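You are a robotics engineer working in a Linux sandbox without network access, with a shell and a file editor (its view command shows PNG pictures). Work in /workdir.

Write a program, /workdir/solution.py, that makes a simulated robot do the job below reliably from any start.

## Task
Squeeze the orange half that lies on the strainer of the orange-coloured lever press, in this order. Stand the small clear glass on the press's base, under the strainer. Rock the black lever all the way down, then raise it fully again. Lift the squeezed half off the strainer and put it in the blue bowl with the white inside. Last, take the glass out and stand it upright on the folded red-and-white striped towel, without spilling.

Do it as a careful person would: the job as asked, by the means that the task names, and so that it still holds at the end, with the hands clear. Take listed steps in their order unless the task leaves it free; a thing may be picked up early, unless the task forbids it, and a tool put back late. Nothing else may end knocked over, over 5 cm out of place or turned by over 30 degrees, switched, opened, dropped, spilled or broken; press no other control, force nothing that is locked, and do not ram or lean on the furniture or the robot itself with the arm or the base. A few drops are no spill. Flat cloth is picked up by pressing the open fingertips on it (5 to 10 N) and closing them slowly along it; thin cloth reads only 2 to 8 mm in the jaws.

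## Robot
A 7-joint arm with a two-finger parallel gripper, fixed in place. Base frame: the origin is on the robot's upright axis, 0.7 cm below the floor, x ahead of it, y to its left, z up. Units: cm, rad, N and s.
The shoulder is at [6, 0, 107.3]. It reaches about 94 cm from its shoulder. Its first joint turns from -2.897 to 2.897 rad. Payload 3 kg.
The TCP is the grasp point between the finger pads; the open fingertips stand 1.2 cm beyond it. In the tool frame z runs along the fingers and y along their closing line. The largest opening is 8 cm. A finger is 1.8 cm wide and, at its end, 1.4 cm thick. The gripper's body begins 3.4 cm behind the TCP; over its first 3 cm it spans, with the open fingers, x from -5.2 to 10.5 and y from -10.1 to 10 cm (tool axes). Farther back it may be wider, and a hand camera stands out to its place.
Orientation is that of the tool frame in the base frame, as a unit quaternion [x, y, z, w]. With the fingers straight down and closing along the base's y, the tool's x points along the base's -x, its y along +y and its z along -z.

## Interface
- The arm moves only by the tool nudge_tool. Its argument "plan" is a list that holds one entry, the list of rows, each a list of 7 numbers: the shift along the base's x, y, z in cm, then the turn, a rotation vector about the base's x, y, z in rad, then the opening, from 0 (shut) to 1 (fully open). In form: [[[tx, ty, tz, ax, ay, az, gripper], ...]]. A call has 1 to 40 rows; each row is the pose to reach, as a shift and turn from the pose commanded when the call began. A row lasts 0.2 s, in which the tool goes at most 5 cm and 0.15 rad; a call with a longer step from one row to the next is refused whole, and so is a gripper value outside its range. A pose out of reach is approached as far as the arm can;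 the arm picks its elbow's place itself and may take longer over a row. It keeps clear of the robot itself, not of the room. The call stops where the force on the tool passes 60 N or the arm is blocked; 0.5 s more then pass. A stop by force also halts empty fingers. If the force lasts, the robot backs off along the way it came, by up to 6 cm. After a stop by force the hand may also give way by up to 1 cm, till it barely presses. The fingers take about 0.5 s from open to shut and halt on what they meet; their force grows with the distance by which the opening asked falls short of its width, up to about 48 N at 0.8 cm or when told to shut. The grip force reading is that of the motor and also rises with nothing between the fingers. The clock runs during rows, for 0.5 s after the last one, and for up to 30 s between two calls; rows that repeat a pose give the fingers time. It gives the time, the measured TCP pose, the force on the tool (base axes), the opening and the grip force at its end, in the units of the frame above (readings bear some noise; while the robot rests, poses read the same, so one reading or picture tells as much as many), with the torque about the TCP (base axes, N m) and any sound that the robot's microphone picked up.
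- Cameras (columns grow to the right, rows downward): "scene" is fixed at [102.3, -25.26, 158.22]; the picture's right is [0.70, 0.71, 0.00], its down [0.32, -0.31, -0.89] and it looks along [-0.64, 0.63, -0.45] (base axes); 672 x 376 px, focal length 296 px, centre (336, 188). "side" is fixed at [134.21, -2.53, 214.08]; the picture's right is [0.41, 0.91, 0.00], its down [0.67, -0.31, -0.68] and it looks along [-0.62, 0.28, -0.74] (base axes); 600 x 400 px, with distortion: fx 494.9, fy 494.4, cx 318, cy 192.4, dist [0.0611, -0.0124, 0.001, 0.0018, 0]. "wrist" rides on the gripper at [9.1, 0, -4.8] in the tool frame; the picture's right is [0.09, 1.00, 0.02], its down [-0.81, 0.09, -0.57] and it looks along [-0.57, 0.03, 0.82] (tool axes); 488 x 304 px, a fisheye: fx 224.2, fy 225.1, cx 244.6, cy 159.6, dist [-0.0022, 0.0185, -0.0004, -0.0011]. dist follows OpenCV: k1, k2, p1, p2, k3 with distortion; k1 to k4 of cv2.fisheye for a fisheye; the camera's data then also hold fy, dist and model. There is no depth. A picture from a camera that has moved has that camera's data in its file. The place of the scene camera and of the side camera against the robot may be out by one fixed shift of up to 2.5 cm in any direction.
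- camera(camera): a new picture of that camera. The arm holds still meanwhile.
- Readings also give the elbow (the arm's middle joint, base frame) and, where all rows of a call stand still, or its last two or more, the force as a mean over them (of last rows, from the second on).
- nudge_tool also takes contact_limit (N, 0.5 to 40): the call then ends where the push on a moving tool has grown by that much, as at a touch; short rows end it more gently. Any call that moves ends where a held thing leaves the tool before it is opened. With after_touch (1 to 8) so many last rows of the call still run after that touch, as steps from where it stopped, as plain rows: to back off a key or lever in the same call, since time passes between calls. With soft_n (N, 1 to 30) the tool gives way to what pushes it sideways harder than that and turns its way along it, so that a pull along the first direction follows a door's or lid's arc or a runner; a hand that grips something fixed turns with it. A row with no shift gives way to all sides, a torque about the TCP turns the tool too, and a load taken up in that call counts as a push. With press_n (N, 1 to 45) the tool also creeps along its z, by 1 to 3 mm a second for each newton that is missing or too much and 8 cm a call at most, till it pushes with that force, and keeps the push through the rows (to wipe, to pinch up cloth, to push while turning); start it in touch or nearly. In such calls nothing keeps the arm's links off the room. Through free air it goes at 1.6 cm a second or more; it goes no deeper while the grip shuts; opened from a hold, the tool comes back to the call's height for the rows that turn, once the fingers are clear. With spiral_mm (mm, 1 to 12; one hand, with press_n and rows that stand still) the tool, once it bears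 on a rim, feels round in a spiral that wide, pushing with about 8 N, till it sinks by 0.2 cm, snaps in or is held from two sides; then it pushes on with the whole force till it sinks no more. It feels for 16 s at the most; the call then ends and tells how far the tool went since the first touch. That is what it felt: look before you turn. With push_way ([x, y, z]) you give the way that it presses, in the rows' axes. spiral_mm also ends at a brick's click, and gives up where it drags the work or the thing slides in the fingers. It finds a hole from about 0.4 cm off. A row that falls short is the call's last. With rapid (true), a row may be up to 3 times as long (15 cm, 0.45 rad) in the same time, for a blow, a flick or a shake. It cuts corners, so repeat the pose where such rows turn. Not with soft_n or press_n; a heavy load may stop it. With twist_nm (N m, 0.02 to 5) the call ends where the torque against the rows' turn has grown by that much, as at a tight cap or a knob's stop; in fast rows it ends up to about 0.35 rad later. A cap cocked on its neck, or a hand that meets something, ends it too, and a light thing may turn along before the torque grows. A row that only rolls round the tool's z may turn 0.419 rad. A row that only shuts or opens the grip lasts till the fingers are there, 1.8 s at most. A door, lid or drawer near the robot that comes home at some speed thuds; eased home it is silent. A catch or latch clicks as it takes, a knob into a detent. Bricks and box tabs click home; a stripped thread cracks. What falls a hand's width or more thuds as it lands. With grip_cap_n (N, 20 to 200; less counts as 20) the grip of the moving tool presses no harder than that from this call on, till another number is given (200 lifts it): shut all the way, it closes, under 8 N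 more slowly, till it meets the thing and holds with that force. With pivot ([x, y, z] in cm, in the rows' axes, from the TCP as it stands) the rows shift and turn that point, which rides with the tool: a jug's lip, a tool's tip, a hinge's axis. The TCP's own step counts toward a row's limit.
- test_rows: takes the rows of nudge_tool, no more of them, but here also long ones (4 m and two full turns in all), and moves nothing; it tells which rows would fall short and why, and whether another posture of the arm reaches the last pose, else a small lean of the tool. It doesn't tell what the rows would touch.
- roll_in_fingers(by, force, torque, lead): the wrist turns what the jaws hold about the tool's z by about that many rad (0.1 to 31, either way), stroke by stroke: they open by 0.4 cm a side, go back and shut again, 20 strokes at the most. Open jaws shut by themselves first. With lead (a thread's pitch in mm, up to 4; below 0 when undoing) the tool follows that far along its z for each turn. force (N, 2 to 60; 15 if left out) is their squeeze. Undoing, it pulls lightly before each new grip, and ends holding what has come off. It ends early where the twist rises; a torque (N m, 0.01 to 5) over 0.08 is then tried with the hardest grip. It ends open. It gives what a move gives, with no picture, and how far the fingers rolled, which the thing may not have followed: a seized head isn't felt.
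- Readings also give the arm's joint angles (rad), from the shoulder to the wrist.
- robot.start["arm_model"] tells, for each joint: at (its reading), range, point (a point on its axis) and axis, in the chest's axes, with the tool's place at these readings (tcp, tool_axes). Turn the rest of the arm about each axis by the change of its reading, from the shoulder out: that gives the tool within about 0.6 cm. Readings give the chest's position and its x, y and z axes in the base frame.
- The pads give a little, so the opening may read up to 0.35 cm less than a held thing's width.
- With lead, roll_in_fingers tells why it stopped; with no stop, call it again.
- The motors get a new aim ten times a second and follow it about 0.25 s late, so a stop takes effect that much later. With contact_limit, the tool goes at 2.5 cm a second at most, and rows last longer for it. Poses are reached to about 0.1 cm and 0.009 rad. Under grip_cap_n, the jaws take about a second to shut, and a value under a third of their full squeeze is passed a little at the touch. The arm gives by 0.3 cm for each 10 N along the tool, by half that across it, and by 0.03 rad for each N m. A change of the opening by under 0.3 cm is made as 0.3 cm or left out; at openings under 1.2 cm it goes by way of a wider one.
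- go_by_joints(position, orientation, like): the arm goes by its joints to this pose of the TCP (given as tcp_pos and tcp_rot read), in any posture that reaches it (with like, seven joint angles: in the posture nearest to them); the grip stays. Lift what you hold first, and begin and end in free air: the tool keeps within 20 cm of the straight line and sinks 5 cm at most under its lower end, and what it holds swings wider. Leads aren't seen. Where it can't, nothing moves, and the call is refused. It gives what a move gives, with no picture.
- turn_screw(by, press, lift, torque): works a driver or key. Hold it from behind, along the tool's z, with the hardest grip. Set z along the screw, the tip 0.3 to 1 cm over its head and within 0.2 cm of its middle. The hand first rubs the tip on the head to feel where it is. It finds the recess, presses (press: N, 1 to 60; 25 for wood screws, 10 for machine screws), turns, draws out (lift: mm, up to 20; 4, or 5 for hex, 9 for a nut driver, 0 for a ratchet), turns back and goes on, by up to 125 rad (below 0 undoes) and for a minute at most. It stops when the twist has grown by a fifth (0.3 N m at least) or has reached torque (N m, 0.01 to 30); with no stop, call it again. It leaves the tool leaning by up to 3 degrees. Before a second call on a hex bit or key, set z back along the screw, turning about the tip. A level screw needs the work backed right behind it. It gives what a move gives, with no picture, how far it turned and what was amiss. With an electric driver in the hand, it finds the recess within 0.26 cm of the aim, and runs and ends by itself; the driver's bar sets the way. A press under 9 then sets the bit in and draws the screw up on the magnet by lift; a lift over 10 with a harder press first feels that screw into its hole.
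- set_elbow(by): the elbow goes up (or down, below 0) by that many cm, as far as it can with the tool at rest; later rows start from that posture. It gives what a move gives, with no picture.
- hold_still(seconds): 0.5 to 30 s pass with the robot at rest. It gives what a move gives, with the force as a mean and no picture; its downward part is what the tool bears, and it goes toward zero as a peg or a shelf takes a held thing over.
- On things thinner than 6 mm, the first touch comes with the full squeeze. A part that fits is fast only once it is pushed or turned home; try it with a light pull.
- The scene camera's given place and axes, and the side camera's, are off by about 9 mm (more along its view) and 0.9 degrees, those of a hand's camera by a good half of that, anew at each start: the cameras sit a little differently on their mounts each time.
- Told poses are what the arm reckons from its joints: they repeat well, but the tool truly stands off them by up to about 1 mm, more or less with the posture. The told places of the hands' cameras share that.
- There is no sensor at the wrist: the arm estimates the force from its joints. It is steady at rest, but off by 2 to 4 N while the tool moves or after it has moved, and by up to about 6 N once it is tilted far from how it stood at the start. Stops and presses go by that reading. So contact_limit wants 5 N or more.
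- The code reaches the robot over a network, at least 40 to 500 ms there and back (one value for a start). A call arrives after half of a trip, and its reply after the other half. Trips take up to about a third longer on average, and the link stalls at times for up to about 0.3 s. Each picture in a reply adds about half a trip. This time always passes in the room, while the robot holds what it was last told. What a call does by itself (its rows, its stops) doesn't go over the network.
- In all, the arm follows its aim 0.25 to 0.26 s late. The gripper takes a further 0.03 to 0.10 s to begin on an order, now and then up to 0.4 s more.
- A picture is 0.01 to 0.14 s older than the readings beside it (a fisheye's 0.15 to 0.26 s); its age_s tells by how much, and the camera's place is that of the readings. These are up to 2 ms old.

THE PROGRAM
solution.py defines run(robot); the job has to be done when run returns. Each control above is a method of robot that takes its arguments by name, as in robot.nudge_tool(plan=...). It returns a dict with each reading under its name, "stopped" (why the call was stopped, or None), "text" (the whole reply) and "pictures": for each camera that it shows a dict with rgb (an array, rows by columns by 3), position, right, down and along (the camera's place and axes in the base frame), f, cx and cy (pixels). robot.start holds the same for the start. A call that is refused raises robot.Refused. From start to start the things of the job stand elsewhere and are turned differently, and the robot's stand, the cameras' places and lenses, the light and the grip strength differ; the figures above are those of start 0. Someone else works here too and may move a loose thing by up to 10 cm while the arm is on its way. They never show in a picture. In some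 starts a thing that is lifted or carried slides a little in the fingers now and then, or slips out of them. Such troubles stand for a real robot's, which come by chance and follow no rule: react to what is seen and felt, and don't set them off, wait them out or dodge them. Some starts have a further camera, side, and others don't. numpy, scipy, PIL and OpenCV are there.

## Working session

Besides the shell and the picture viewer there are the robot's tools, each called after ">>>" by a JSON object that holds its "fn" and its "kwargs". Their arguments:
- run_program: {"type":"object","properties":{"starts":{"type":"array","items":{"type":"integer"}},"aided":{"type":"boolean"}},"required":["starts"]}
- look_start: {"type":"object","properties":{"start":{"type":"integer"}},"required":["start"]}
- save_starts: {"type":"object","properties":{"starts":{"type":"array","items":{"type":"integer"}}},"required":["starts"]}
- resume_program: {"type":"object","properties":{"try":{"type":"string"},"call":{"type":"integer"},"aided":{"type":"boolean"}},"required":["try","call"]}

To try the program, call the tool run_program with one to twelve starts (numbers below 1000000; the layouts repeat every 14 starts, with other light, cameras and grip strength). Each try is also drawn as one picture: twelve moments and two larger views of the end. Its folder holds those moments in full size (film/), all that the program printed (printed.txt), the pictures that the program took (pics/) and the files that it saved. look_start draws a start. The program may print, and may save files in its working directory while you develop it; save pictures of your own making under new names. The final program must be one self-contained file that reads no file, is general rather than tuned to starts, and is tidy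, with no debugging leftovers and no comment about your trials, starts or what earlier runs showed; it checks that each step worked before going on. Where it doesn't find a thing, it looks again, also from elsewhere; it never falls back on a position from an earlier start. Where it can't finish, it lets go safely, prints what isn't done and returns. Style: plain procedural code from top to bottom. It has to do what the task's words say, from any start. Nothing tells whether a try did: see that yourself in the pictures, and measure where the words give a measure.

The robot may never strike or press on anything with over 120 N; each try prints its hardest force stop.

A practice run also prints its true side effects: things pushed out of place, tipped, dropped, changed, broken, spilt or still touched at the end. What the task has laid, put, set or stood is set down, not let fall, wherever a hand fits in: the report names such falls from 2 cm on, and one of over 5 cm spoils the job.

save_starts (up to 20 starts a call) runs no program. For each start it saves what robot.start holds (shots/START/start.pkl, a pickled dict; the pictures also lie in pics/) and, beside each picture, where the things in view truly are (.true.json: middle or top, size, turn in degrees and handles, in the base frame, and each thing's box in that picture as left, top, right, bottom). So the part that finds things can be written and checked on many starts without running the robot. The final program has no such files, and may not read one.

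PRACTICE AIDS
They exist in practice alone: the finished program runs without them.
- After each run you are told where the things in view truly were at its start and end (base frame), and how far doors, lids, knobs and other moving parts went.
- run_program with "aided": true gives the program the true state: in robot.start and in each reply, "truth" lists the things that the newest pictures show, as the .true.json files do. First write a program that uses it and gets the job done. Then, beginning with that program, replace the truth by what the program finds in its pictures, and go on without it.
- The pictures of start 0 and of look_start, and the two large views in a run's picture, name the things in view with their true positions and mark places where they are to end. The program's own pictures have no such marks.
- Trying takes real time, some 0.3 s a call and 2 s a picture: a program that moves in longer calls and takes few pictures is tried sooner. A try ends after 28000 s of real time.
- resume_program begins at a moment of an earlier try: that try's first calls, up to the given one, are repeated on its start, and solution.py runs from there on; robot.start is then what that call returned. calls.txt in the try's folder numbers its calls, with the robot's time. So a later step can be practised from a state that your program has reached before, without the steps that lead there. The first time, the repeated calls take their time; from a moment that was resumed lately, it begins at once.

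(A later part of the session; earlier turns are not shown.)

```bash
cd /workdir/dev; cat parts/f_survey.py parts/g_task.py; cat harness.py build.sh ed.py
```

```text
# ---------------------------------------------------------------- looking round

def look_at(job, target, swing, distance, dip):
    """A wrist picture of the target from about this far, this steeply and this much to the side; or None."""
    options = []
    for yaw, far, steep in itertools.product(np.array([0, -15, 15, -35, 35]) * DEG, (1, 0.8, 1.25, 1.6),
                                             np.array([0, -14, 14, -28, 28]) * DEG):
        axes = aim(bearing(job, target) + swing + yaw, dip + steep + 35 * DEG)
        eye = job["eye"][0] + far * distance * job["eye"][1][:, 2]
        options.append((3 * abs(yaw) + 4 * abs(np.log(far)) + 3 * abs(steep), [(target - axes @ eye, axes)]))
    return look(job) if begin_route(job, options, least_gap=3) else None


def search(job, name):
    """Find a thing that isn't where it was, looking from more and more places and further and further round."""
    views = []
    for swing, distance, dip, half in ((0, 30, 55, 0), (-35, 32, 50, 0), (35, 32, 50, 14), (0, 48, 65, 30),
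                                       (-50, 45, 55, 45), (50, 45, 55, 60)):
        view = look_at(job, at_height(job[name], job["counter"] + 3), swing * DEG, distance, dip * DEG)
        views += [view] if view else []
        if view and half and update(job, name, views, half):
            return
    raise Failure("I can't find the " + name)


def first_look(job):
    """Find the press and the counter roughly, turning the hand about if the first pictures don't show them."""
    pictures = job["robot"].start["pictures"]
    views = [make_view(job, picture, name == "wrist") for name, picture in pictures.items()]
    eye = views[list(pictures).index("wrist")]["told"]
    job["eye"] = to_local(job["pose"], eye[0]), job["pose"][1].T @ eye[1]
    position, axes = job["pose"]
    for turn in (0, 0.9, -0.9):
        if turn:
            glide(job, [(position, turn_z(turn) @ axes)])
            views += [look(job), look(job, "scene")]
        job["press"] = find_press(job, views)
        job["room"] = job["press"] and find_room(job, views)
        if job["room"]:
            return
    raise Failure("I can't find the press on the counter")


def survey(job):
    """Look over the counter with the wrist camera and measure where everything stands."""
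    first_look(job)
    views = []
    for along, swing, distance, dip in ((5, 0, 55, 55), (15, -30, 42, 55), (0, 0, 30, 50), (-15, -35, 32, 55),
                                        (-25, 0, 36, 75), (-30, 35, 34, 50), (-38, -20, 30, 50)):
        target = to_world(job["room"], [to_local(job["room"], job["press"][0])[0] + along, 24, 0])
        view = look_at(job, target, swing * DEG, distance, dip * DEG)
        views += [view] if view else []
        if view and len(views) < 3:
            job["press"] = find_press(job, views) or job["press"]
            job["room"] = find_room(job, views) or job["room"]
    job["survey"] = views
    calibrate(job, views)
    fit_press(job, views)
    job["room"] = find_room(job, views) or job["room"]
    middle = to_world(job["room"], [-60, 30, 0])
    for name, find in (("towel", find_towel), ("bowl", find_bowl), ("glass", find_glass)):
        place = find(job, views, middle, 70)
        if place is None:
            raise Failure("I can't find the " + name)
        job[name] = place
    job["orange"] = to_world(job["press"], SEAT)
    return True


# ---------------------------------------------------------------- the glass

def glass_pose(job, foot, yaw, back=0.0, lift=0.0):
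    """The hand round a glass standing at foot, or that far back from it and above it.

    The hand is nearly level with its camera on top, so that the strainer passes between the two.
    """
    tall = job["glass height"]
    height = np.clip(16.0 - job["eye"][0][0], tall - 2.0, tall - 1.2)
    short = max(0.5, RIM_RATIO * tall - 2.65)
    return foot - (short + back) * heading(yaw) + (height + lift) * UP, aim(yaw, 10 * DEG, camera_up=True)


def slants(job, point):
    """Ways for the level hand to face a point. The wrist stays off the counter only if it comes in at a slant."""
    return bearing(job, point) - np.array([18, 30, 45, 62, 80, 100]) * DEG


def carried(job, pose):
    """This pose at the height at which the glass just clears the press's base and the towel."""
    return at_height(pose[0], glass_pose(job, job["press"][0], 0, lift=1.2)[0][2]), pose[1]


def ways_to_press(job, gripped):
    """Options for carrying the glass from where it was gripped to under the strainer."""
    grate, lifted = job["press"][0], carried(job, gripped)
    yaws = azimuth(job["press"][1][:, 1]) - np.arange(-10, 81, 10) * DEG
    return [(back / 20, [lifted, drawn_back(lifted, back), glass_pose(job, grate, yaw, 12, 1.2),
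                         glass_pose(job, grate, yaw, 0, 0.7)])
            for yaw in yaws for back in (0, 9) if 0.2 < np.sin(bearing(job, grate) - yaw) < 0.93]


def ways_to_towel(job, gripped):
    """Options for carrying the glass from where it was gripped to the towel and leaving it there."""
    top, lifted = job["towel"] + TOWEL_HEIGHT * UP, shifted(carried(job, gripped), -0.5 * UP)
    backs = (12, 17) if apart(gripped[0], job["press"][0]) < 11 else (0, 9)
    return [((back - short) / 10, [lifted, drawn_back(lifted, back), glass_pose(job, top, yaw, short, 1.5),
                                   glass_pose(job, top, yaw, 0, 1.0), glass_pose(job, top, yaw, 8)])
            for yaw in slants(job, top) for back in backs for short in (13, 7)]


def pick_up_glass(job, ways_on):
    """Close in on the glass in short steps, looking at it after each, and grip it. True if it is held."""
    planned, steps = job["glass"], ((12, 12), (10, 5), (6.5, 0.5), (3.5, 0), (0, 0))
    options = [(penalty, [glass_pose(job, planned, yaw, *step) for step in steps[::2]] + poses)
               for yaw in slants(job, planned) for penalty, poses in ways_on(job, glass_pose(job, planned, yaw))]
    route = begin_route(job, options, ignore=("glass",))
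    if route is None:
        raise Failure("I can't reach the glass")
    yaw, way_out = facing(route[0]), []
    for back, lift in steps:
        pose = glass_pose(job, job["glass"], yaw, back, lift)
        if not feel_toward(job, pose):
            break
        way_out.insert(0, pose)
        foot = find_glass(job, [look(job)], job["glass"], 2.5)
        if foot is None or apart(foot, planned) > 2.5:
            break
        job["glass"] = foot
    else:
        if set_grip(job, 0, grip_cap_n=200) > HELD_WIDTH:
            return True
        set_grip(job, 1)
    glide(job, way_out or route[:1], 1.5)
    search(job, "glass")
    return False


def lose_glass(job):
    """Get clear of a glass that has left the fingers and see where it stands."""
    glide(job, [shifted(job["pose"], 1.0 * UP), shifted(drawn_back(job["pose"], 11), 2 * UP)], 1)
    set_grip(job, 1)
    glide(job, [shifted(job["pose"], 9 * UP)])
    search(job, "glass")


def set_glass_down(job, top):
    """Lower the glass till it stands on top, let go and back off. Gives how far from top it stands."""
    yaw = facing(job["pose"])
    feel_toward(job, glass_pose(job, top, yaw, 0, -1.2), 0.15, 6)
    set_grip(job, 1)
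    job["glass"] = top
    glide(job, [drawn_back(job["pose"], 7)], 1)
    views = [look(job)]
    glide(job, [glass_pose(job, top, yaw, 12, 3)], 1.5)
    views.append(look(job))
    glide(job, [glass_pose(job, top, yaw, 12, 12)])
    if not update(job, "glass", views, 5):
        search(job, "glass")
    return apart(job["glass"], top)


def stand_glass_under_strainer(job):
    if not pick_up_glass(job, ways_to_press):
        return False
    lifted, aside, gate, inside = onward_route(job, ways_to_press(job, job["pose"]), "glass")
    for poses in ([lifted], [aside, gate]):
        if not carry(job, poses, 1.5):
            lose_glass(job)
            return False
        look(job)
    feel_toward(job, inside)
    if not holding(job):
        lose_glass(job)
        return False
    return set_glass_down(job, job["press"][0]) < 1.3


def stand_glass_on_towel(job):
    if not pick_up_glass(job, ways_to_towel):
        return False
    for _ in range(4):
        towel = job["towel"]
        lifted, outside, before, over, _ = onward_route(job, ways_to_towel(job, job["pose"]), "glass")
        for poses, step in (([lifted, outside], 0.7), ([before], 1.2), ([over], 1.1)):
            if not carry(job, poses, step):
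                lose_glass(job)
                return False
            update(job, "towel", [look(job)], 25)
            if apart(job["towel"], towel) > 1.5:
                break
        else:
            return set_glass_down(job, towel + TOWEL_HEIGHT * UP) < 3.5
    raise Failure("the towel doesn't stay in one place")


# ---------------------------------------------------------------- the lever

def lever_poses(job, angles, pitches):
    """The hand on the handle at these angles of the lever; pitches are the hand's at the bottom and at the top."""
    press, radius = job["press"], LEVER_LENGTH - 3.0
    return [(to_world(press, HINGE + radius * np.array([0, -np.cos(angle), np.sin(angle)])),
             aim(azimuth(press[1][:, 1]), np.interp(angle, [0, LEVER_UP], pitches))) for angle in angles]


def lever_angle(job):
    _, y, z = to_local(job["press"], job["pose"][0]) - HINGE
    return np.arctan2(z, -y)


def press_lever_home(job, pitches):
    """Swing the gripped lever down, then press on bit by bit till it goes no further. Gives the last angle asked."""
    asked, step, stalls = 4 * DEG, 0.8 * DEG, 0
    follow(job, lever_poses(job, np.linspace(LEVER_UP, asked, 36), pitches))
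    while stalls < 2 and asked > -12 * DEG and not job["reading"]["stopped"]:
        before = lever_angle(job)
        origin, goal = lever_poses(job, [asked, asked - step], pitches)
        follow(job, [goal] * 2, origin)
        asked -= step
        stalls = stalls + 1 if before - lever_angle(job) < 0.3 * step else 0
    return lever_angle(job) if job["reading"]["stopped"] else asked


def rock_lever(job):
    options = []
    for bottom, top in itertools.product(np.arange(45, 91, 7.5) * DEG, np.arange(30, 101, 10) * DEG):
        poses = lever_poses(job, np.linspace(LEVER_UP, -4 * DEG, 6), (bottom, top))
        options.append((abs(top - bottom - 20 * DEG) + 2 * max(0, 65 * DEG - bottom),
                        [shifted(poses[0], -8 * poses[0][1][:, 2])] + poses))
    route = begin_route(job, options, ignore=("lever",))
    if route is None:
        raise Failure("I can't reach the lever")
    pitches = [np.arctan2(-axes[2, 2], -axes[2, 0]) for _, axes in (route[-1], route[1])]
    look(job)
    done = feel_toward(job, route[1]) and bool(look(job)) and abs(set_grip(job, 0, grip_cap_n=200) - HANDLE_WIDTH) < 1
    if done:
        asked = press_lever_home(job, pitches)
        bottom = lever_angle(job)
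        note(job, job["robot"].hold_still(seconds=2))
        look(job)
        poses = lever_poses(job, np.linspace(asked, min(bottom, 0) + LEVER_UP - 0.8 * DEG, 40), pitches)
        done = follow(job, poses, poses[0]) and bottom < 3 * DEG and job["reading"]["opening"] > HANDLE_WIDTH - 1
    set_grip(job, 1)
    look(job)
    glide(job, route[:1])
    return done


# ---------------------------------------------------------------- the orange

def ways_to_orange(job):
    """Options for reaching the orange: from the front while it is under the plunger, else from above."""
    orange, options = job["orange"], []
    if orange[2] > job["counter"] + 10:
        for swing, pitch in itertools.product(np.array([0, -18, 18, -36, 36]) * DEG, np.array([45, 38]) * DEG):
            over = at_height(orange, job["press"][0][2] + RING_TOP + 3.3), aim(azimuth(job["press"][1][:, 1]) + swing, pitch)
            options.append((abs(swing) + 5 * abs(pitch - 45 * DEG), [drawn_back(over, 11), over, shifted(over, -1.3 * UP)]))
    else:
        for swing, pitch in itertools.product(np.arange(-90, 91, 22.5) * DEG, np.array([90, 78, 66, 58]) * DEG):
            down = orange + 2.2 * UP, aim(bearing(job, orange) + swing, pitch)
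            options.append((abs(swing) / 2 + abs(pitch - 70 * DEG),
                            [shifted(down, -back * down[1][:, 2]) for back in (13, 3.5, 0)]))
    return options


def ways_to_bowl(job):
    """Options for carrying the orange from here into the bowl, straight or round the front of the press."""
    bowl, options = job["bowl"], []
    corner = to_world(job["press"], [12, -16, 14]), job["pose"][1]
    for swing, pitch in itertools.product(np.array([0, -20, 20, -40, 40, -65]) * DEG, np.arange(40, 89, 8) * DEG):
        down = bowl + np.interp(pitch / DEG, [40, 56], [6.8, 4.4]) * UP, aim(bearing(job, bowl) + swing, pitch)
        before = drawn_back((bowl + 17 * UP, down[1]), 6)
        penalty = abs(swing) + 20 * max(0, 56 * DEG - pitch) + 4 * abs(pitch - 64 * DEG)
        options += [(penalty + extra, [via, before, (bowl + 11 * UP, down[1]), down])
                    for extra, via in ((0, job["pose"]), (1, corner))]
    return options


def lose_orange(job):
    """Get clear of an orange that isn't in the fingers and see where it lies."""
    if apart(job["pose"][0], job["press"][0]) < 10:
        glide(job, [shifted(job["pose"], 0.5 * UP), shifted(drawn_back(job["pose"], 9), 2 * UP)], 1)
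    set_grip(job, 0.5)
    glide(job, [shifted(job["pose"], max(0, job["counter"] + 17 - job["pose"][0][2]) * UP)])
    set_grip(job, 1)
    search(job, "orange")


def pick_up_orange(job):
    route = begin_route(job, ways_to_orange(job))
    if route is None:
        raise Failure("I can't reach the orange half")
    before, over, down = route
    planned = job["orange"]
    if not update(job, "orange", [look(job)], 3) or apart(job["orange"], planned) > 0.8:
        return False
    feel_toward(job, over)
    if not feel_toward(job, shifted(down, -1.5 * UP if planned[2] > job["counter"] + 10 else 0), 0.15, 6):
        glide(job, [shifted(job["pose"], 0.15 * UP)], 0.5)
    set_grip(job, 0, grip_cap_n=30)
    return carry(job, [over, before], 1)


def carry_orange_to_bowl(job):
    """True once the held orange is just over the bowl's floor."""
    for _ in range(4):
        bowl = job["bowl"]
        via, before, over, down = onward_route(job, ways_to_bowl(job), "bowl")
        for poses in ([via, before], [over]):
            if not carry(job, poses, 1.8):
                return False
            update(job, "bowl", [look(job)], 25)
            if apart(job["bowl"], bowl) > 0.6:
                break
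        else:
            feel_toward(job, down, 0.3, 6)
            return holding(job)
    raise Failure("the bowl doesn't stay in one place")


def put_orange_in_bowl(job):
    if pick_up_orange(job) and carry_orange_to_bowl(job):
        # Fingers that spread inside the bowl can wedge in it, so they open only a little and give way if they meet it.
        wanted = min(job["reading"]["opening"] + 0.9, FULL_OPENING)
        opening = set_grip(job, wanted / FULL_OPENING)
        if opening < wanted - 0.2:
            set_grip(job, (opening - 0.4) / FULL_OPENING)
        glide(job, [(job["bowl"] + 17 * UP, job["pose"][1])], 1.5)
        set_grip(job, 1)
        view = look(job)
        update(job, "bowl", [view], 25)
        job["orange"] = job["bowl"] + BOWL_FLOOR * UP
        if not update(job, "orange", [view], 5):
            search(job, "orange")
    else:
        lose_orange(job)
    return apart(job["orange"], job["bowl"]) < BOWL_RADIUS - 2


# ---------------------------------------------------------------- the job

def run(robot):
    start = robot.start
    model = start["arm_model"]
    low, high = np.array(model["range"], float).T
    low[3] = STRAIGHT_ELBOW
    job = {"robot": robot, "shoulder": np.add(start["chest position"], model["point"][0]), "low": low, "high": high,
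           "grip": 1.0, "mount": np.zeros(6), "counter": USUAL_COUNTER, "glass height": GLASS_HEIGHT}
    note(job, start)
    steps = [(survey, "finding the things"), (stand_glass_under_strainer, "standing the glass under the strainer"),
             (rock_lever, "rocking the lever"), (put_orange_in_bowl, "putting the orange half in the bowl"),
             (stand_glass_on_towel, "standing the glass on the towel")]
    for number, (step, _) in enumerate(steps):
        try:
            if not any(step(job) for _ in range(ATTEMPTS)):
                raise Failure("it didn't work in %d attempts" % ATTEMPTS)
        except (Failure, robot.Refused) as trouble:
            print(f"Stopped: {trouble}. Not done: {', '.join(name for _, name in steps[number:])}.")
            return
    print("Done.")
import pickle, sys, time, traceback, numpy as np
np.set_printoptions(precision=2,suppress=True,linewidth=200)
class Rec:
    def __init__(s,robot):
        s.r=robot; s.start=robot.start; s.Refused=robot.Refused; s.log=[('start',{},dict(robot.start))]; s.T={}; s.tr(robot.start); s.job=None
    def tr(s,d):
        for t in d.get('truth') or []: s.T[t['name']]=t
    def __getattr__(s,name):
        def f(**k):
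            fr=sys._getframe(1); st=[]
            while fr:
                if fr.f_code.co_filename.endswith('sol.py') and fr.f_code.co_name!='<genexpr>':
                    st.append(f'{fr.f_code.co_name}:{fr.f_lineno}'); s.job=fr.f_locals.get('job',s.job)
                fr=fr.f_back
            extra={'stack':st[::-1][1:],'job':{a:b for a,b in (s.job or {}).items() if a in ('press','room','glass','towel','bowl','mount','counter','glass height','fit','orange')}}
            try: d=getattr(s.r,name)(**k)
            except s.Refused as e:
                s.log.append(('refused',k,dict(extra,stopped='REFUSED '+name+' '+str(e),text='',pictures={}))); raise
            s.log.append((name,k,dict(d,**extra))); s.tr(d); return d
        return f
def go(robot,patch=None,after=None):
    import sol as S
    r=Rec(robot); t=time.process_time()
    if patch: patch(S,r)
    try:
        try: S.run(r)
        except Exception: traceback.print_exc(limit=-3,file=sys.stdout)
        if after: after(S,r)
    finally:
        pickle.dump(r.log,open('log.pkl','wb')); open('sol.txt','w').write(open(S.__file__).read()); print('cpu',round(time.process_time()-t))
def aided(S,r):
    from common import truepress
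    def cal(job,views): job['counter']=r.T['citrus press stand']['top'][2]-2
    def fp(job,views): job['press']=truepress(S,r.T)
    def thing(n):
        def f(job,views,around,half):
            t=r.T[n]; c=np.array(t['centre']); z=job['counter']
            if np.abs(c-around)[:2].max()>half: return None
            if 'glass' in n:
                if t['tilt']>10: return None
                job['glass height']=max(t['size']); z=t['foot_top_z'][0]
            if 'orange' in n: z=t['foot_top_z'][0]
            return np.array([*c[:2],z])
        return f
    S.calibrate,S.fit_press,S.find_glass,S.find_towel,S.find_bowl,S.find_orange=cal,fp,thing('juice glass'),thing('folded tea towel'),thing('cereal bowl'),thing('orange half')
def peek(S,r):
    r.hold_still(seconds=2); r.camera(camera='wrist'); r.camera(camera='scene')
#!/bin/sh
cd /workdir/dev; cat parts/*.py > sol.py; python3 -m py_compile sol.py
import re
def put(file,name,text):
    """replace top-level def `name` in parts/file by text"""
    f='/workdir/dev/parts/'+file; s=open(f).read()
    m=re.search(r'^def '+name+r'\(.*?(?=^\n\n(?:def |# ---|class )|\Z)',s,re.S|re.M)
    assert m,name
    text=text.strip('\n')
    s=s[:m.start()]+text+'\n'+s[m.end():] if text else s[:m.start()-2]+s[m.end():]
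    open(f,'w').write(s)
def sub(file,a,b):
    f='/workdir/dev/parts/'+file; s=open(f).read(); assert s.count(a)==1,(s.count(a),a); open(f,'w').write(s.replace(a,b))
def add(file,text):
    open('/workdir/dev/parts/'+file,'a').write('\n\n'+text.strip('\n')+'\n')
```

```bash
cd /workdir/dev; cat common.py show.py pics.py fake.py why.py; ls /workdir/runs | tail -30
```

```text
import pickle, json, glob, numpy as np
def load(s):
    d=pickle.load(open(f'/workdir/shots/{s}/start.pkl','rb'))
    T={}
    for f in glob.glob(f'/workdir/shots/{s}/pics/*.true.json'):
        for t in json.load(open(f))['things']: T[t['name']]=t
    return d,T
import cv2
def project(p,P):
    P=np.asarray(P,float); d=P-p['position']
    x=d@p['right']; y=d@p['down']; z=d@p['along']
    k=p.get('dist'); m=p.get('model'); fy=p.get('fy',p['f'])
    if m=='fisheye':
        r=np.hypot(x,y)+1e-9; th=np.arctan2(r,z); t2=th*th
        s=th*(1+t2*(k[0]+t2*(k[1]+t2*(k[2]+t2*k[3]))))/r
        a,b=x*s,y*s; ok=th<1.35
    else:
        zz=np.maximum(z,1e-3); a,b=x/zz,y/zz; ok=(z>1)&(a*a+b*b<2.5)
        if k is not None:
            r2=np.minimum(a*a+b*b,2.5); s=1+r2*(k[0]+r2*(k[1]+r2*k[4]))
            a,b=a*s+2*k[2]*a*b+k[3]*(r2+2*a*a), b*s+k[2]*(r2+2*b*b)+2*k[3]*a*b
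    uv=np.stack([p['cx']+p['f']*a,p['cy']+fy*b],-1)
    uv[~ok]=-1e4
    return uv
def ray(p,uv):
    uv=np.asarray(uv,float); fy=p.get('fy',p['f'])
    a=(uv[...,0]-p['cx'])/p['f']; b=(uv[...,1]-p['cy'])/fy
    k=p.get('dist'); m=p.get('model')
    if m=='fisheye':
        r=np.hypot(a,b)+1e-9; th=r.copy()
        for _ in range(8):
            t2=th*th; th=r/(1+t2*(k[0]+t2*(k[1]+t2*(k[2]+t2*k[3]))))
        x,y,z=a/r*np.sin(th),b/r*np.sin(th),np.cos(th)
    else:
        x,y=a,b
        if k is not None:
            for _ in range(8):
                r2=x*x+y*y; s=1+r2*(k[0]+r2*(k[1]+r2*k[4]))
                x,y=(a-2*k[2]*x*y-k[3]*(r2+2*x*x))/s,(b-k[2]*(r2+2*y*y)-2*k[3]*x*y)/s
        z=np.ones_like(x)
    d=x[...,None]*p['right']+y[...,None]*p['down']+z[...,None]*p['along']
    return d/np.linalg.norm(d,axis=-1,keepdims=True)
def onplane(p,uv,z):
    d=ray(p,uv); return p['position']+d*((z-p['position'][2])/d[...,2])[...,None]
def topview(p,z,c,ang,hw,hh,res):
    u=np.array([np.cos(ang),np.sin(ang),0]); v=np.array([-np.sin(ang),np.cos(ang),0])
    X,Y=np.meshgrid(np.arange(-hw,hw,res),np.arange(hh,-hh,-res))
    P=np.array([c[0],c[1],z])+X[...,None]*u+Y[...,None]*v
    uv=project(p,P).astype(np.float32)-0.5
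    return cv2.remap(p['rgb'],uv[...,0],uv[...,1],cv2.INTER_LINEAR)
def save(name,img): cv2.imwrite(name,np.ascontiguousarray(img[...,::-1]) if img.ndim==3 else img)
def tile(ims,n):
    h=max(i.shape[0] for i in ims); w=max(i.shape[1] for i in ims)
    M=np.zeros((h*((len(ims)+n-1)//n),w*n,3),np.uint8)
    for k,i in enumerate(ims):
        if i.ndim==2: i=np.dstack([i]*3)
        M[k//n*h:k//n*h+i.shape[0],k%n*w:k%n*w+i.shape[1]]=i
    return M
def tri(obs):
    A=np.zeros((3,3));b=np.zeros(3)
    for p,uv in obs:
        d=ray(p,uv); M=np.eye(3)-np.outer(d,d); A+=M; b+=M@p['position']
    X=np.linalg.solve(A,b); return X,[float(np.round(np.linalg.norm(project(p,X[None])[0]-uv),1)) for p,uv in obs]
np.set_printoptions(precision=2,suppress=True,linewidth=200)
def newjob(S,d):
    job=dict(robot=None,mount=np.zeros(6),counter=S.USUAL_COUNTER,grip=1.,shoulder=np.array(d['chest position'])+[6,0,0])
    S.note(job,d); return job
def truepress(S,T):
    ax=T['citrus press lever']['axis']; pv=np.array(T['citrus press lever']['pivot']); h=np.array(T['citrus press lever']['handles'][0])
    a=np.angle(np.exp(1j*np.arctan2(ax[1],ax[0]))*2+np.exp(1j*np.radians(T['citrus press stand']['yaw']))+np.exp(1j*(np.arctan2(*(pv-h)[1::-1])-np.pi/2)))
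    return np.array(T['citrus press stand']['top']),S.turn_z(a)
def rundir(n):
    n=str(n)
    if n.startswith('/'): return n
    a,b=(n.split('.')+['*'])[:2]
    return sorted(glob.glob('/workdir/runs/%03d_start%s'%(int(a),b)))[0]
def runlog(n): return pickle.load(open(rundir(n)+'/log.pkl','rb'))
def jobat(S,L,i):
    """job as it was at call i"""
    d=L[0][2]; job=newjob(S,d); low,high=np.array(d['arm_model']['range'],float).T; low[3]=S.STRAIGHT_ELBOW
    job.update(low=low,high=high); job['glass height']=S.GLASS_HEIGHT
    p=d['pictures']['wrist']; eye=np.array(p['position']),np.c_[p['right'],p['down'],p['along']]
    job['eye']=S.to_local(job['pose'],eye[0]),job['pose'][1].T@eye[1]
    for n,k,d in L[1:i+1]:
        if 'tcp_pos' in d: S.note(job,d)
    if i: job.update(L[i][2]['job'])
    return job
def truthat(L,i):
    T={}
    for n,k,d in L[:i+1]:
        for t in d.get('truth') or []: T[t['name']]=t
    return T
def wristviews(S,L,job,sel=None):
    """views of a log with .i .T (truth then) .stack"""
    V=[];T={}
    for i,(n,k,d) in enumerate(L):
        if 'tcp_pos' in d: S.note(job,d)
        for t in d.get('truth') or []: T[t['name']]=t
        if n=='camera' and 'wrist' in d['pictures']:
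            st=' '.join(x.split(':')[0] for x in d['stack'])
            if sel and not sel(i,st): continue
            v=S.make_view(job,d['pictures']['wrist'],True); v.update(i=i,T=dict(T),stack=st,tcp=job['pose'],opening=job['reading']['opening']); V.append(v)
    return V
import os
def dataset(S,r):
    """calibrated job and all wrist views of a run"""
    L=runlog(r); n=max(i for i,x in enumerate(L) if i and any(s.startswith('survey') for s in x[2]['stack'])); job=jobat(S,L,min(n+1,len(L)-1)); f=rundir(r)+'/cal.pkl'
    if not os.path.exists(f):
        V=wristviews(S,L,job); S.calibrate(job,V[:14]); pickle.dump((job['mount'],job['counter']),open(f,'wb'))
    job['mount'],job['counter']=pickle.load(open(f,'rb'))
    job['press']=S.at_height(job['press'][0],job['counter']+2),job['press'][1]
    return job,wristviews(S,L,job)
RUNS='9.0 9.5 9.8 10.1 10.2 10.3 10.4 10.6 10.7 10.9 10.10 10.11 10.13'.split()
from common import *
import sys
from scipy.spatial.transform import Rotation as Rot
if __name__=='__main__':
  L=runlog(sys.argv[1]); a,b=(int(sys.argv[2]),int(sys.argv[3])) if len(sys.argv)>3 else (0,999)
  if a<0: a+=len(L)
  if b<0: b+=len(L)
  for i,(n,k,d) in enumerate(L):
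    if not(a<=i<=b) or i==0: continue
    d['stack']=[x for x in d['stack'] if x[0]!='<']
    P=d['job'].get('press') or (np.zeros(3),np.eye(3)); s='>'.join(x.split(':')[0][:9]+(':'+x.split(':')[1] if j==len(d['stack'][:2])-1 or j==0 else '') for j,x in enumerate(d['stack'][:2]))
    if 'tcp_pos' in d:
        R=P[1].T@Rot.from_quat(d['tcp_rot']).as_matrix()
        print(i,s,n[:2],'p',np.round((d['tcp_pos']-P[0])@P[1],1),'yp',round(np.degrees(np.arctan2(-R[0,2],R[1,2]))),round(np.degrees(np.arcsin(-R[2,2]))),'F',np.round(np.array(d['ft_force'])@P[1]).astype(int),'o',d['opening'],(d['stopped'] or '').replace('the force on the tool changed by as much as was asked','TOUCH').split('; the comm')[0][8:150],*[l for l in d['text'].split('\n') if 'heard' in l])
    else:
        print(i,s,n[:3],k.get('camera',''),d['stopped'] or '',*[f"{t['name'][:6]}{np.round((t['centre']-P[0])@P[1],1)}t{t['tilt']}" for t in d.get('truth') or [] if t['name'] in('juice glass','orange half')],*[f"lev {t['now']}" for t in d.get('truth') or [] if 'lever' in t['name'] and t['now']!=-62])
from common import *
import sys
L=runlog(sys.argv[1])
ims=[]
sel=[int(x) for x in sys.argv[3:]]
for i,(n,k,d) in enumerate(L):
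    if n=='camera' and (not sel or i in sel):
        for c,p in d['pictures'].items():
            im=p['rgb'].copy()
            if c!='wrist':
                uv=project(p,np.array([tcp]))[0]; x=int(np.clip(uv[0]-81,0,im.shape[1]-163)); y=int(np.clip(uv[1]-55,0,im.shape[0]-101)); im=cv2.resize(im[y:y+101,x:x+163],(488,304),interpolation=cv2.INTER_CUBIC)
            cv2.putText(im,str(i),(5,20),0,0.7,(255,255,0),2); ims.append(im)
    if 'tcp_pos' in d: tcp=d['tcp_pos']
save('/workdir/dev/z.png',tile(ims,int(sys.argv[2])))
"""kinematic dry run of the whole program with true perception; python3 fake.py mode seeds.."""
from why import *
import sys,io,contextlib,time
ROOMS=pickle.load(open('rooms.pkl','rb'))
class Fake:
    class Refused(Exception): pass
    def __init__(s,n,mode):
        s.rng=np.random.default_rng(n); d,T=load(n%56); s.start=d; s.mode=mode; s.calls=0; s.notes=[]
        s.press=truepress(S,T); s.counter=s.press[0][2]-2; u,v,a=np.array(ROOMS[n%14])+s.rng.normal(0,[1.5,1,1]); R=s.press[1]@S.turn_z(-np.radians(a)); s.room=(s.press[0]-R@[u,v,2],R)
        g=lambda k:np.array([*T[k]['centre'][:2],s.counter])
        s.at={'glass':g('juice glass'),'towel':g('folded tea towel'),'bowl':g('cereal bowl'),'orange':S.to_world(s.press,S.SEAT)}; s.H=T['juice glass']['size'][2]
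        s.job=jobat(S,[(0,0,d)],0); s.q=s.job['posture']; s.open=8.; s.held=None; s.grips=0; s.fired=False
        if mode in s.at and mode!='orange': s.move(mode)
    def free(s,name,p,onbase=False):
        r={'glass':3.5,'towel':9,'bowl':7.5,'orange':3.6}; u,v,_=S.to_local(s.room,p); x,y,_=S.to_local(s.press,p)
        if u>-r[name]-3 or v<r[name]+1 or v>61-r[name]: return False
        if onbase: return S.outside_base(x,y)<-1.5 and np.hypot(x,y-7.8)>7
        return S.outside_base(x,y)>r[name] and all(S.apart(p,s.at[o])>r[name]+r[o] for o in ('glass','towel','bowl') if o!=name)
    def move(s,name,onbase=False):
        for _ in range(200):
            p=s.at[name]+s.rng.uniform(5,10)*S.heading(s.rng.uniform(0,7))
            if s.free(name,p,onbase): s.at[name]=p; s.notes.append(S.to_local(s.press,p)[:2].round()); return
    def reply(s,stopped=None):
        p,R=S.tool_poses(s.job,s.q[None]); s.calls+=1; s.p,s.R=p[0],R[0]
        if s.held in s.at: s.at[s.held]=s.p+(s.R@s.off if s.held=='glass' else -2.2*S.UP)
        return {'tcp_pos':p[0],'tcp_rot':Rotation.from_matrix(R[0]).as_quat(),'joint angles':s.q,'opening':s.open,'stopped':stopped,'ft_force':[0,0,0],'text':''}
    def hold_still(s,**k): return s.reply()
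    def go_by_joints(s,position,orientation,like): s.q=np.array(like); return s.reply()
    def nudge_tool(s,plan,**k):
        s.reply(); s.calls-=1; p0,R0=s.p,s.R
        for row in plan[0]:
            assert len(plan[0])<=40
            p=p0+row[:3]; R=Rotation.from_rotvec(row[3:6]).as_matrix()@R0
            if s.held=='lever': p[2]=max(p[2],s.press[0][2]+19.3)
            if s.held=='glass' and (p+R@s.off)[2]<s.ground(p+R@s.off)-.05 and 'contact_limit' in k: return s.reply('touch')
            q,m=S.reach(s.job,s.q[None],p[None],R[None],4); s.q=q[0]
            if m[0]>.02: s.notes.append('SHORT'); return s.reply('short')
        s.reply(); s.calls-=1
        if row[6]==0 and not s.held:
            s.open=0
            if S.apart(s.p,s.at['glass'])<1.5 and s.p[2]<s.at['glass'][2]+s.H: s.held='glass'; s.open=6.3; s.off=(s.at['glass']-s.p)@s.R; s.grips+=1
            elif np.linalg.norm(s.p-s.at['orange']-2*S.UP)<2: s.held='orange'; s.open=6.2
            elif s.p[2]>s.counter+35: s.held='lever'; s.open=2.6
        elif row[6]>0:
            if s.held in s.at: s.at[s.held][2]=s.ground(s.at[s.held])
            s.held=None; s.open=8*row[6]
        if not s.fired:
            if s.mode=='base' and s.grips==1 and S.apart(s.at['orange'],s.at['bowl'])<4 and S.apart(s.p,s.at['glass'])<8: s.fired=True; s.move('glass',True)
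            if s.mode=='orange' and s.held=='orange' and S.apart(s.p,s.press[0])>9:
                for _ in range(500):
                    p=S.at_height(s.p+s.rng.uniform()*(s.at['bowl']-s.p)+s.rng.normal(0,3,3),s.counter)
                    if s.free('orange',p) or (s.free('orange',p,True) and S.apart(p,s.press[0])>7.5): break
                p[2]=s.ground(p); s.at['orange']=p; s.held=None; s.open=0; s.fired=True; s.notes.append(S.to_local(s.press,p)[:2].round()); return s.reply('lost')
        return s.reply()
    def ground(s,p):
        x,y,_=S.to_local(s.press,p); return s.counter+(2 if S.outside_base(x,y)<0 else 1.7 if S.apart(p,s.at['towel'])<8 else 0)
def patch(r):
    def first(job): job.update(press=r.press,room=r.room,eye=r.job['eye'],counter=r.counter)
    def thing(n):
        def f(job,views,around,half,*a):
            if n=='glass': job['glass height']=r.H
            return r.at[n].copy() if np.abs(r.at[n]-around)[:2].max()<=half else None
        return f
    S.first_look=first; S.look=lambda *a:{'a':1}; S.find_press=lambda *a:r.press; S.find_room=lambda *a:r.room; S.calibrate=lambda *a:True; S.fit_press=lambda *a:r.press
    for n in r.at: setattr(S,'find_'+n,thing(n))
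    for n in ('measure_glass','press_stayed','lever_is_up'): setattr(S,n,lambda *a:True)
BR,OR=S.begin_route,S.onward_route
def dry(n,mode,verbose=False):
    r=Fake(n,mode); patch(r); out=io.StringIO(); t=time.process_time(); last=[]
    def br(job,options,ignore=(),*a,**k):
        x=BR(job,options,ignore,*a,**k)
        if x is None:
            if sys._getframe(1).f_code.co_name=='look_at': r.notes.append('nolook')
            else: last[:]=[dict(job),options,ignore,False]
        return x
    def o(job,options,target):
        last[:]=[dict(job),options,(target,),True]; return OR(job,options,target)
    S.begin_route,S.onward_route=br,o
    with contextlib.redirect_stdout(out): S.run(r)
    ok=out.getvalue().startswith('Done')
    if not ok or verbose or any(isinstance(x,str) for x in r.notes): print(mode,n,'L',n%14,out.getvalue().split('. Not')[0].strip(),out.getvalue().count(','),*r.notes[:5],r.calls,'cpu',round(time.process_time()-t),flush=True)
    if not ok and last: why(*last,top=1)
    return ok
if __name__=='__main__':
    a,b=int(sys.argv[2]),int(sys.argv[3])
    for m in sys.argv[1].split(','): print(m,sum(dry(n,m,b-a==1) for n in range(a,b)),'of',b-a,flush=True)
from common import *
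import sol as S
from scipy.spatial.transform import Rotation
import collections
NAMES="counter drawers wall half_wall ledge cabinet door_ajar trunk mast mast_head base column strainer plunger lever bowl towel glass".split()
def blame(job,q,ignore):
    names=[n.replace('_',' ') for n in NAMES]; best=(99,)
    for n in names:
        if n in ignore or (n in('bowl','towel','glass') and n not in job): continue
        g=S.gaps(job,q[None],[m for m in names if m!=n])[0]; best=min(best,(round(float(g.min()),1),n,int(g.argmin())))
    return best
def why(job,options,ignore,from_here=False,top=5):
    if from_here: options=[(p,[job['pose']]+ps) for p,ps in options]
    starts=[(k,seed) for k,(_,ps) in enumerate(options) for seed in ([job['posture']] if from_here else S.seed_postures(job,ps[0]))]
    which=np.array([k for k,_ in starts]); P=np.array([[p[0] for p in ps] for _,ps in options])[which]; A=np.array([[p[1] for p in ps] for _,ps in options])[which]
    q,miss=S.reach(job,np.array([s for _,s in starts]),P[:,0],A[:,0],30); Q=[q];M=[miss];T=[0]
    for leg in range(1,P.shape[1]):
        sh=P[:,leg]-P[:,leg-1]; tw=Rotation.from_matrix(A[:,leg]@A[:,leg-1].transpose(0,2,1)).as_rotvec()
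        n=1+int(max(np.linalg.norm(sh,axis=1).max()/3,np.linalg.norm(tw,axis=1).max()/.2))
        for part in np.arange(1,n+1)/n:
            q,m=S.reach(job,q,P[:,leg-1]+part*sh,Rotation.from_rotvec(part*tw).as_matrix()@A[:,leg-1],3); Q.append(q);M.append(m);T.append(leg-1+part)
    Q=np.array(Q);M=np.array(M);G=np.array([S.gaps(job,q,ignore).min(1) for q in Q])
    bad=np.maximum(M*60,-G); w=bad.max(0)
    for k in np.argsort(w)[:top]:
        t=bad[:,k].argmax(); print('  opt',which[k],'at',round(T[t],2),'miss',M[t,k].round(3),blame(job,Q[t,k],ignore),Q[t,k],'way',S.free_way(job,Q[0,k]) is not None, blame(job,Q[0,k],()))
    print('  now',job['posture'],blame(job,job['posture'],()))
002_start5
005_start5
006_start5
007_start5
008_start5
009_start0
009_start4
009_start5
009_start8
010_start1
010_start10
010_start11
010_start12
010_start13
010_start2
010_start3
010_start4
010_start6
010_start7
010_start8
010_start9
```

```bash
cd /workdir/dev; export OMP_NUM_THREADS=1 OPENBLAS_NUM_THREADS=1; python3 show.py 10.3 | cut -c1-190 | head -130; python3 pics.py 10.3 4
```

```text
1 survey:614>look_at:574 go p [ -8.8 -23.9  40.7] yp 179 90 F [ 3 -1  0] o 8.01 
2 survey:614>look_at:574 nu p [ -8.8 -23.9  40.7] yp 0 90 F [ 2 -1  0] o 8.01 
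3 survey:614>look_at:574 cam wrist  juice [-17.6 -20.7   1.3]t0 orange[ 0.5 -0.3 13.9]t0
4 survey:614>look_at:574 go p [ -5.6 -16.4  25.5] yp -66 76 F [ 3 -1  0] o 8.01 
5 survey:614>look_at:574 nu p [ -5.6 -16.4  25.6] yp -64 76 F [ 2 -2  0] o 8.01 
6 survey:614>look_at:574 cam wrist  juice [-16.6 -21.    1.3]t0 orange[-0.   0.6 13.9]t0
7 survey:614>look_at:574 go p [ -6.7 -13.   18.5] yp -24 85 F [ 3 -2  0] o 8.01 
8 survey:614>look_at:574 nu p [ -6.7 -13.   18.6] yp -25 85 F [ 2 -2 -1] o 8.01 
9 survey:614>look_at:574 cam wrist  juice [-17.6 -20.7   1.3]t0 orange[ 0.5 -0.3 13.9]t0
10 survey:614>look_at:574 go p [-22.5  -5.6  20.9] yp -9 90 F [ 3 -1  0] o 8.01 
11 survey:614>look_at:574 nu p [-22.5  -5.6  21. ] yp 9 90 F [ 3 -1 -1] o 8.01 
12 survey:614>look_at:574 cam wrist  juice [-17.6 -20.7   1.3]t0 orange[ 0.5 -0.3 13.9]t0
13 survey:614>look_at:574 go p [-27.5  -5.   25.2] yp 179 84 F [ 3 -1  0] o 8.01 
14 survey:614>look_at:574 nu p [-27.6  -5.   25.2] yp 178 84 F [ 2 -2  0] o 8.01 
15 survey:614>look_at:574 cam wrist  juice [-17.6 -20.7   1.3]t0 orange[ 0.5 -0.3 13.9]t0
16 survey:614>look_at:574 go p [-25.4  -6.1  21.8] yp 35 85 F [ 2 -2  1] o 8.01 
17 survey:614>look_at:574 nu p [-25.4  -6.1  21.8] yp 40 85 F [ 3 -1  0] o 8.01 
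18 survey:614>look_at:574 cam wrist  juice [-17.6 -20.7   1.3]t0 orange[ 0.5 -0.3 13.9]t0
19 survey:614>look_at:574 go p [-32.9  -3.5  20.3] yp 16 86 F [ 2 -3  0] o 8.01 
20 survey:614>look_at:574 go p [-41.2  -2.1  18.5] yp -10 85 F [ 0 -1  1] o 8.01 
21 survey:614>look_at:574 nu p [-41.   -2.1  18.6] yp -15 85 F [ 2 -4  0] o 8.01 
22 survey:614>look_at:574 cam wrist  juice [-17.6 -20.7   1.3]t0 orange[ 0.5 -0.3 13.9]t0
23 stand_gla:726>pick_up_g:679 go p [-36.5 -12.7  13.1] yp -107 50 F [ 4 -1 -2] o 8.01 
24 stand_gla:726>pick_up_g:679 go p [-30.8 -18.6  17. ] yp -96 10 F [ 0 -2  0] o 8.01 
25 stand_gla:726>pick_up_g:679 nu p [-30.8 -18.6  17.1] yp -96 10 F [ 0 -2  0] o 8.01 
26 stand_gla:726>pick_up_g:685 nu p [-30.8 -18.6  17. ] yp -96 10 F [ 0 -2  0] o 8.01 
27 stand_gla:726>pick_up_g:688 cam wrist  juice [-18.4 -19.8   2.3]t0 orange[-0.   0.3 14.9]t0
28 stand_gla:726>pick_up_g:685 nu p [-28.9 -18.9   9.9] yp -95 10 F [ 0  0 -1] o 8.01 
29 stand_gla:726>pick_up_g:688 cam wrist  juice [-18.4 -19.8   2.3]t0 orange[-0.   0.3 14.9]t0
30 stand_gla:726>pick_up_g:685 nu p [-25.3 -19.1   5.5] yp -96 10 F [ 3 -2  0] o 8.01 
31 stand_gla:726>pick_up_g:688 cam wrist  juice [-18.4 -19.8   2.3]t0 orange[-0.   0.3 14.9]t0
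32 stand_gla:726>pick_up_g:685 nu p [-22.3 -19.4   5. ] yp -96 10 F [ 3 -2 -1] o 8.01 
33 stand_gla:726>pick_up_g:688 cam wrist  juice [-18.4 -19.8   2.3]t0 orange[-0.   0.3 14.9]t0
34 stand_gla:726>pick_up_g:685 nu p [-18.9 -19.8   5. ] yp -95 10 F [1 0 0] o 8.01 
35 stand_gla:726>pick_up_g:688 cam wrist  juice [-18.4 -19.8   2.3]t0 orange[-0.   0.3 14.9]t0
36 stand_gla:726>pick_up_g:693 nu p [-18.9 -19.8   5. ] yp -95 10 F [1 0 0] o 6.03 
37 stand_gla:730>carry:373 nu p [-18.8 -19.8   8.3] yp -95 10 F [ 1  0 -3] o 6.03 
38 stand_gla:733>look:444 cam wrist  juice [-18.3 -19.9   5.5]t0 orange[-0.   0.3 14.9]t0
39 stand_gla:730>carry:373 nu p [-9.5 -8.1  8.1] yp -50 10 F [ 3 -3 -1] o 6.03 
40 stand_gla:733>look:444 cam wrist  juice [-9.2 -7.8  5.3]t0 orange[-0.   0.3 14.9]t0
41 stand_gla:734>feel_towa:311 nu p [-0.4 -0.2  7.7] yp -50 10 F [ 3 -4 -1] o 6.03 
42 stand_gla:738>set_glass:712 nu p [-0.4 -0.3  7. ] yp -50 10 F [ 4 -4  1] o 6.03 in row 8: TOUCH
43 stand_gla:738>set_glass:712 nu p [-0.4 -0.3  7. ] yp -50 10 F [ 4 -3  1] o 6.03 in row 3: TOUCH
44 stand_gla:738>set_glass:713 nu p [-0.4 -0.3  7. ] yp -50 10 F [ 4 -3  1] o 8.01 
45 stand_gla:738>set_glass:715 nu p [-5.8 -4.8  7. ] yp -50 10 F [ 3 -2 -1] o 8.01 
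46 stand_gla:738>set_glass:716 cam wrist  juice [0.  0.  4.3]t0 orange[-0.   0.3 14.9]t0
47 stand_gla:738>set_glass:717 nu p [-9.6 -8.1 10.1] yp -50 10 F [ 4 -1  0] o 8.01 
48 stand_gla:738>set_glass:718 cam wrist  juice [0.  0.  4.3]t0 orange[-0.   0.3 14.9]t0
49 stand_gla:738>set_glass:719 nu p [-9.6 -8.  19. ] yp -50 10 F [ 3 -3  1] o 8.01 
50 rock_leve:792>begin_rou:351 go p [-9.5 -3.2 40.1] yp -61 10 F [ 3 -2  0] o 8.01 
51 rock_leve:792>begin_rou:351 go p [-15.7  -4.5  58.4] yp -54 19 F [ 3 -2 -1] o 8.01 
52 rock_leve:792>begin_rou:351 go p [-3.2 -6.1 52.8] yp -56 52 F [ 3 -2 -1] o 8.01 
53 rock_leve:792>begin_rou:351 go p [-0.  -6.8 49.1] yp 0 70 F [ 3 -3  0] o 8.01 
54 rock_leve:792>begin_rou:351 nu p [ 0.1 -6.9 49.1] yp 0 70 F [ 2 -3  1] o 8.01 
55 rock_leve:796>look:444 cam wrist  juice [0.  0.  4.3]t0 orange[-0.   0.3 14.9]t0
56 rock_leve:797>feel_towa:311 nu p [ 0.  -4.  41.5] yp 0 70 F [ 4 -1  1] o 8.01 
57 rock_leve:797>look:444 cam wrist  juice [0.  0.  4.3]t0 orange[-0.   0.3 14.9]t0
58 rock_leve:797>set_grip:321 nu p [-0.  -4.  41.5] yp 0 70 F [ 4 -2  2] o 2.6 
59 rock_leve:799>press_lev:776 nu p [ -0.1 -17.4  21.1] yp -1 67 F [3 1 1] o 2.57 
60 rock_leve:799>press_lev:780 nu p [ -0.  -17.4  20.8] yp -1 67 F [4 0 2] o 2.57 
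61 rock_leve:799>press_lev:780 nu p [ -0.1 -17.4  20.4] yp -1 67 F [4 1 4] o 2.57  heard: thud
62 rock_leve:799>press_lev:780 nu p [ -0.1 -17.4  20. ] yp -1 67 F [4 3 3] o 2.57 
63 rock_leve:799>press_lev:780 nu p [ -0.1 -17.4  19.7] yp -1 67 F [3 3 4] o 2.57 
64 rock_leve:799>press_lev:780 nu p [ -0.  -17.4  19.4] yp -1 67 F [3 3 5] o 2.57 
65 rock_leve:799>press_lev:780 nu p [ -0.1 -17.4  19.3] yp -1 67 F [2 1 8] o 2.57 
66 rock_leve:799>press_lev:780 nu p [ -0.1 -17.4  19.3] yp -1 67 F [ 1  1 15] o 2.57 
67 rock_leve:799>press_lev:780 nu p [ -0.1 -17.4  19.3] yp -1 67 F [ 1  1 21] o 2.57 
68 rock_leve:801 ho p [ -0.1 -17.4  19.3] yp -1 67 F [ 1  1 21] o 2.57 
69 rock_leve:802>look:444 cam wrist  juice [0.  0.  4.3]t0 orange[-0.   0.3 14.9]t0 lev 0.0
70 rock_leve:804>follow:287 nu p [-0.  -4.4 41.4] yp 0 70 F [ 1 -3  0] o 2.6 
71 rock_leve:805>set_grip:321 nu p [-0.  -4.5 41.4] yp 0 70 F [ 2 -3 -1] o 7.99 
72 rock_leve:806>look:444 cam wrist  juice [0.  0.  4.3]t0 orange[-0.   0.3 14.9]t0
73 rock_leve:807>glide:304 nu p [-0.  -6.8 49.1] yp 0 70 F [ 2 -4  1] o 7.99 
74 put_orang:884>pick_up_o:852 go p [  7.  -21.   53.1] yp 6 50 F [ 4 -3  1] o 7.99 
75 put_orang:884>pick_up_o:852 go p [  4.6 -10.   37.3] yp 10 41 F [ 3 -3 -1] o 7.99 
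76 put_orang:884>pick_up_o:852 go p [ -0.  -10.6  17.2] yp 0 45 F [ 2 -2  1] o 7.99 
77 put_orang:884>pick_up_o:852 nu p [  0.  -10.6  17.2] yp 0 45 F [ 3 -3  0] o 7.99 
78 put_orang:884>pick_up_o:857 cam wrist  juice [0.  0.  4.3]t0 orange[-0.   0.3 14.9]t0
79 put_orang:884>pick_up_o:859 nu p [ 0.   0.3 17.2] yp 0 45 F [ 2 -3 -1] o 7.99 
80 put_orang:884>pick_up_o:860 nu p [-0.   0.3 15.3] yp 0 45 F [ 3 -3  2] o 7.99 in row 16: TOUCH
81 put_orang:884>pick_up_o:860 nu p [-0.   0.3 15.3] yp 0 45 F [ 3 -3  2] o 7.99 in row 3: TOUCH
82 put_orang:884>pick_up_o:861 nu p [-0.   0.3 15.4] yp 0 45 F [ 3 -3  1] o 7.99 
83 put_orang:884>pick_up_o:862 nu p [-0.   0.3 15.4] yp 0 45 F [ 3 -3  1] o 6.16 
84 put_orang:884>pick_up_o:863 nu p [ 0.1  0.4 17.3] yp 0 45 F [ 4 -4  0] o 6.16 
85 put_orang:884>pick_up_o:863 nu p [ -0.  -10.6  17.1] yp 0 45 F [ 4 -3 -2] o 6.16 
86 put_orang:884>carry_ora:872 nu p [ 13.5 -12.2  15. ] yp -86 64 F [ 3 -1 -2] o 6.16 
87 put_orang:884>carry_ora:874 cam wrist  juice [0.  0.  4.3]t0 orange[ 13.3 -12.1  14.6]t19
88 put_orang:884>carry_ora:872 nu p [ 19.5 -11.5   9. ] yp -84 64 F [ 2 -2 -2] o 6.16 
89 put_orang:884>carry_ora:874 cam wrist  juice [0.  0.  4.3]t0 orange[ 19.4 -11.6   8.6]t19
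90 put_orang:884>carry_ora:878 nu p [ 19.5 -11.6   2.3] yp -86 64 F [ 1 -2 -1] o 6.16 
91 put_orang:887>set_grip:321 nu p [ 19.5 -11.6   2.3] yp -86 64 F [ 1 -2 -1] o 7.06 
92 put_orang:890>glide:304 nu p [ 19.4 -11.6  15. ] yp -86 64 F [ 3 -3 -2] o 7.06 
93 put_orang:891>set_grip:321 nu p [ 19.4 -11.6  15. ] yp -86 64 F [ 3 -3 -2] o 7.96 
94 put_orang:892>look:444 cam wrist  juice [0.  0.  4.3]t0 orange[ 19.7 -11.6   0.3]t0
95 stand_gla:742>pick_up_g:679 go p [  4.4 -16.9  15.5] yp -102 54 F [ 3  0 -1] o 7.96 
96 stand_gla:742>pick_up_g:679 go p [ -5.5 -25.2  15. ] yp -98 36 F [ 2 -1  1] o 7.96 
97 stand_gla:742>pick_up_g:679 go p [-10.4  -7.   19. ] yp -56 10 F [ 3 -4 -1] o 7.96 
98 stand_gla:742>pick_up_g:679 nu p [-10.4  -7.   19.1] yp -56 10 F [ 3 -3 -1] o 7.96 
99 stand_gla:742>pick_up_g:685 nu p [-10.4  -7.   19. ] yp -56 10 F [ 2 -3  0] o 7.96 
100 stand_gla:742>pick_up_g:688 cam wrist  juice [0.  0.  4.3]t0 orange[ 19.7 -11.6   0.3]t0
101 stand_gla:742>pick_up_g:685 nu p [-8.7 -5.8 12.1] yp -56 10 F [ 4 -2  0] o 7.96 
102 stand_gla:742>pick_up_g:688 cam wrist  juice [0.  0.  4.3]t0 orange[ 19.7 -11.6   0.3]t0
103 stand_gla:742>pick_up_g:685 nu p [-5.9 -3.8  7.5] yp -56 10 F [ 2 -3  1] o 7.96 
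104 stand_gla:742>pick_up_g:688 cam wrist  juice [0.  0.  4.3]t0 orange[ 19.7 -11.6   0.3]t0
105 stand_gla:742>pick_up_g:685 nu p [-3.3 -2.2  7. ] yp -56 10 F [ 3 -3 -1] o 7.96 
106 stand_gla:742>pick_up_g:688 cam wrist  juice [0.  0.  4.3]t0 orange[ 19.7 -11.6   0.3]t0
107 stand_gla:742>pick_up_g:685 nu p [-0.4 -0.3  7. ] yp -56 10 F [ 4 -3  0] o 7.96 
108 stand_gla:742>pick_up_g:688 cam wrist  juice [0.  0.  4.3]t0 orange[ 19.7 -11.6   0.3]t0
109 stand_gla:742>pick_up_g:693 nu p [-0.4 -0.3  7. ] yp -56 10 F [ 4 -3  1] o 6.03 
110 stand_gla:748>carry:373 nu p [-0.4 -0.3  7.7] yp -56 10 F [ 4 -3 -2] o 6.03 
111 stand_gla:748>carry:373 nu p [-10.4  -7.    7.7] yp -56 10 F [ 2 -1 -2] o 6.03 
112 stand_gla:751>look:444 cam wrist  juice [-9.9 -6.7  4.9]t0 orange[ 19.7 -11.6   0.3]t0
113 stand_gla:748>carry:373 nu p [-48.2  -6.3   8.2] yp -36 10 F [ 5 -3 -2] o 6.03 
114 stand_gla:751>look:444 cam wrist  juice [-47.9  -5.9   5.5]t0 orange[ 19.7 -11.6   0.3]t0
115 stand_gla:748>carry:373 nu p [-40.6   4.2   7.7] yp -36 10 F [ 2 -5 -1] o 6.03 
116 stand_gla:751>look:444 cam wrist  juice [-40.3   4.6   5. ]t0 orange[ 19.7 -11.6   0.3]t0
117 stand_gla:755>set_glass:712 nu p [-40.6   4.2   6.7] yp -36 10 F [ 4 -3  1] o 6.03 in row 10: TOUCH
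118 stand_gla:755>set_glass:712 nu p [-40.6   4.2   6.7] yp -36 10 F [ 4 -3  1] o 6.03 in row 3: TOUCH
119 stand_gla:755>set_glass:713 nu p [-40.6   4.2   6.7] yp -36 10 F [ 4 -3  1] o 8.01 
120 stand_gla:755>set_glass:715 nu p [-44.7  -1.5   6.7] yp -36 10 F [ 2 -4 -1] o 8.01 
121 stand_gla:755>set_glass:716 cam wrist  juice [-40.3   4.6   3.9]t0 orange[ 19.7 -11.6   0.3]t0
122 stand_gla:755>set_glass:717 nu p [-47.5  -5.5   9.7] yp -36 10 F [ 3 -4 -1] o 8.01 
123 stand_gla:755>set_glass:718 cam wrist  juice [-40.3   4.6   3.9]t0 orange[ 19.7 -11.6   0.3]t0
124 stand_gla:755>set_glass:719 nu p [-47.6  -5.6  18.8] yp -36 10 F [ 4 -2  0] o 8.01 
125  ho p [-47.6  -5.5  18.7] yp -36 10 F [ 4 -2  0] o 8.01 
126  cam wrist  juice [-40.3   4.6   3.9]t0 orange[ 19.7 -11.6   0.3]t0
127  cam scene  juice [-40.3   4.6   3.9]t0 orange[ 19.7 -11.6   0.3]t0
```

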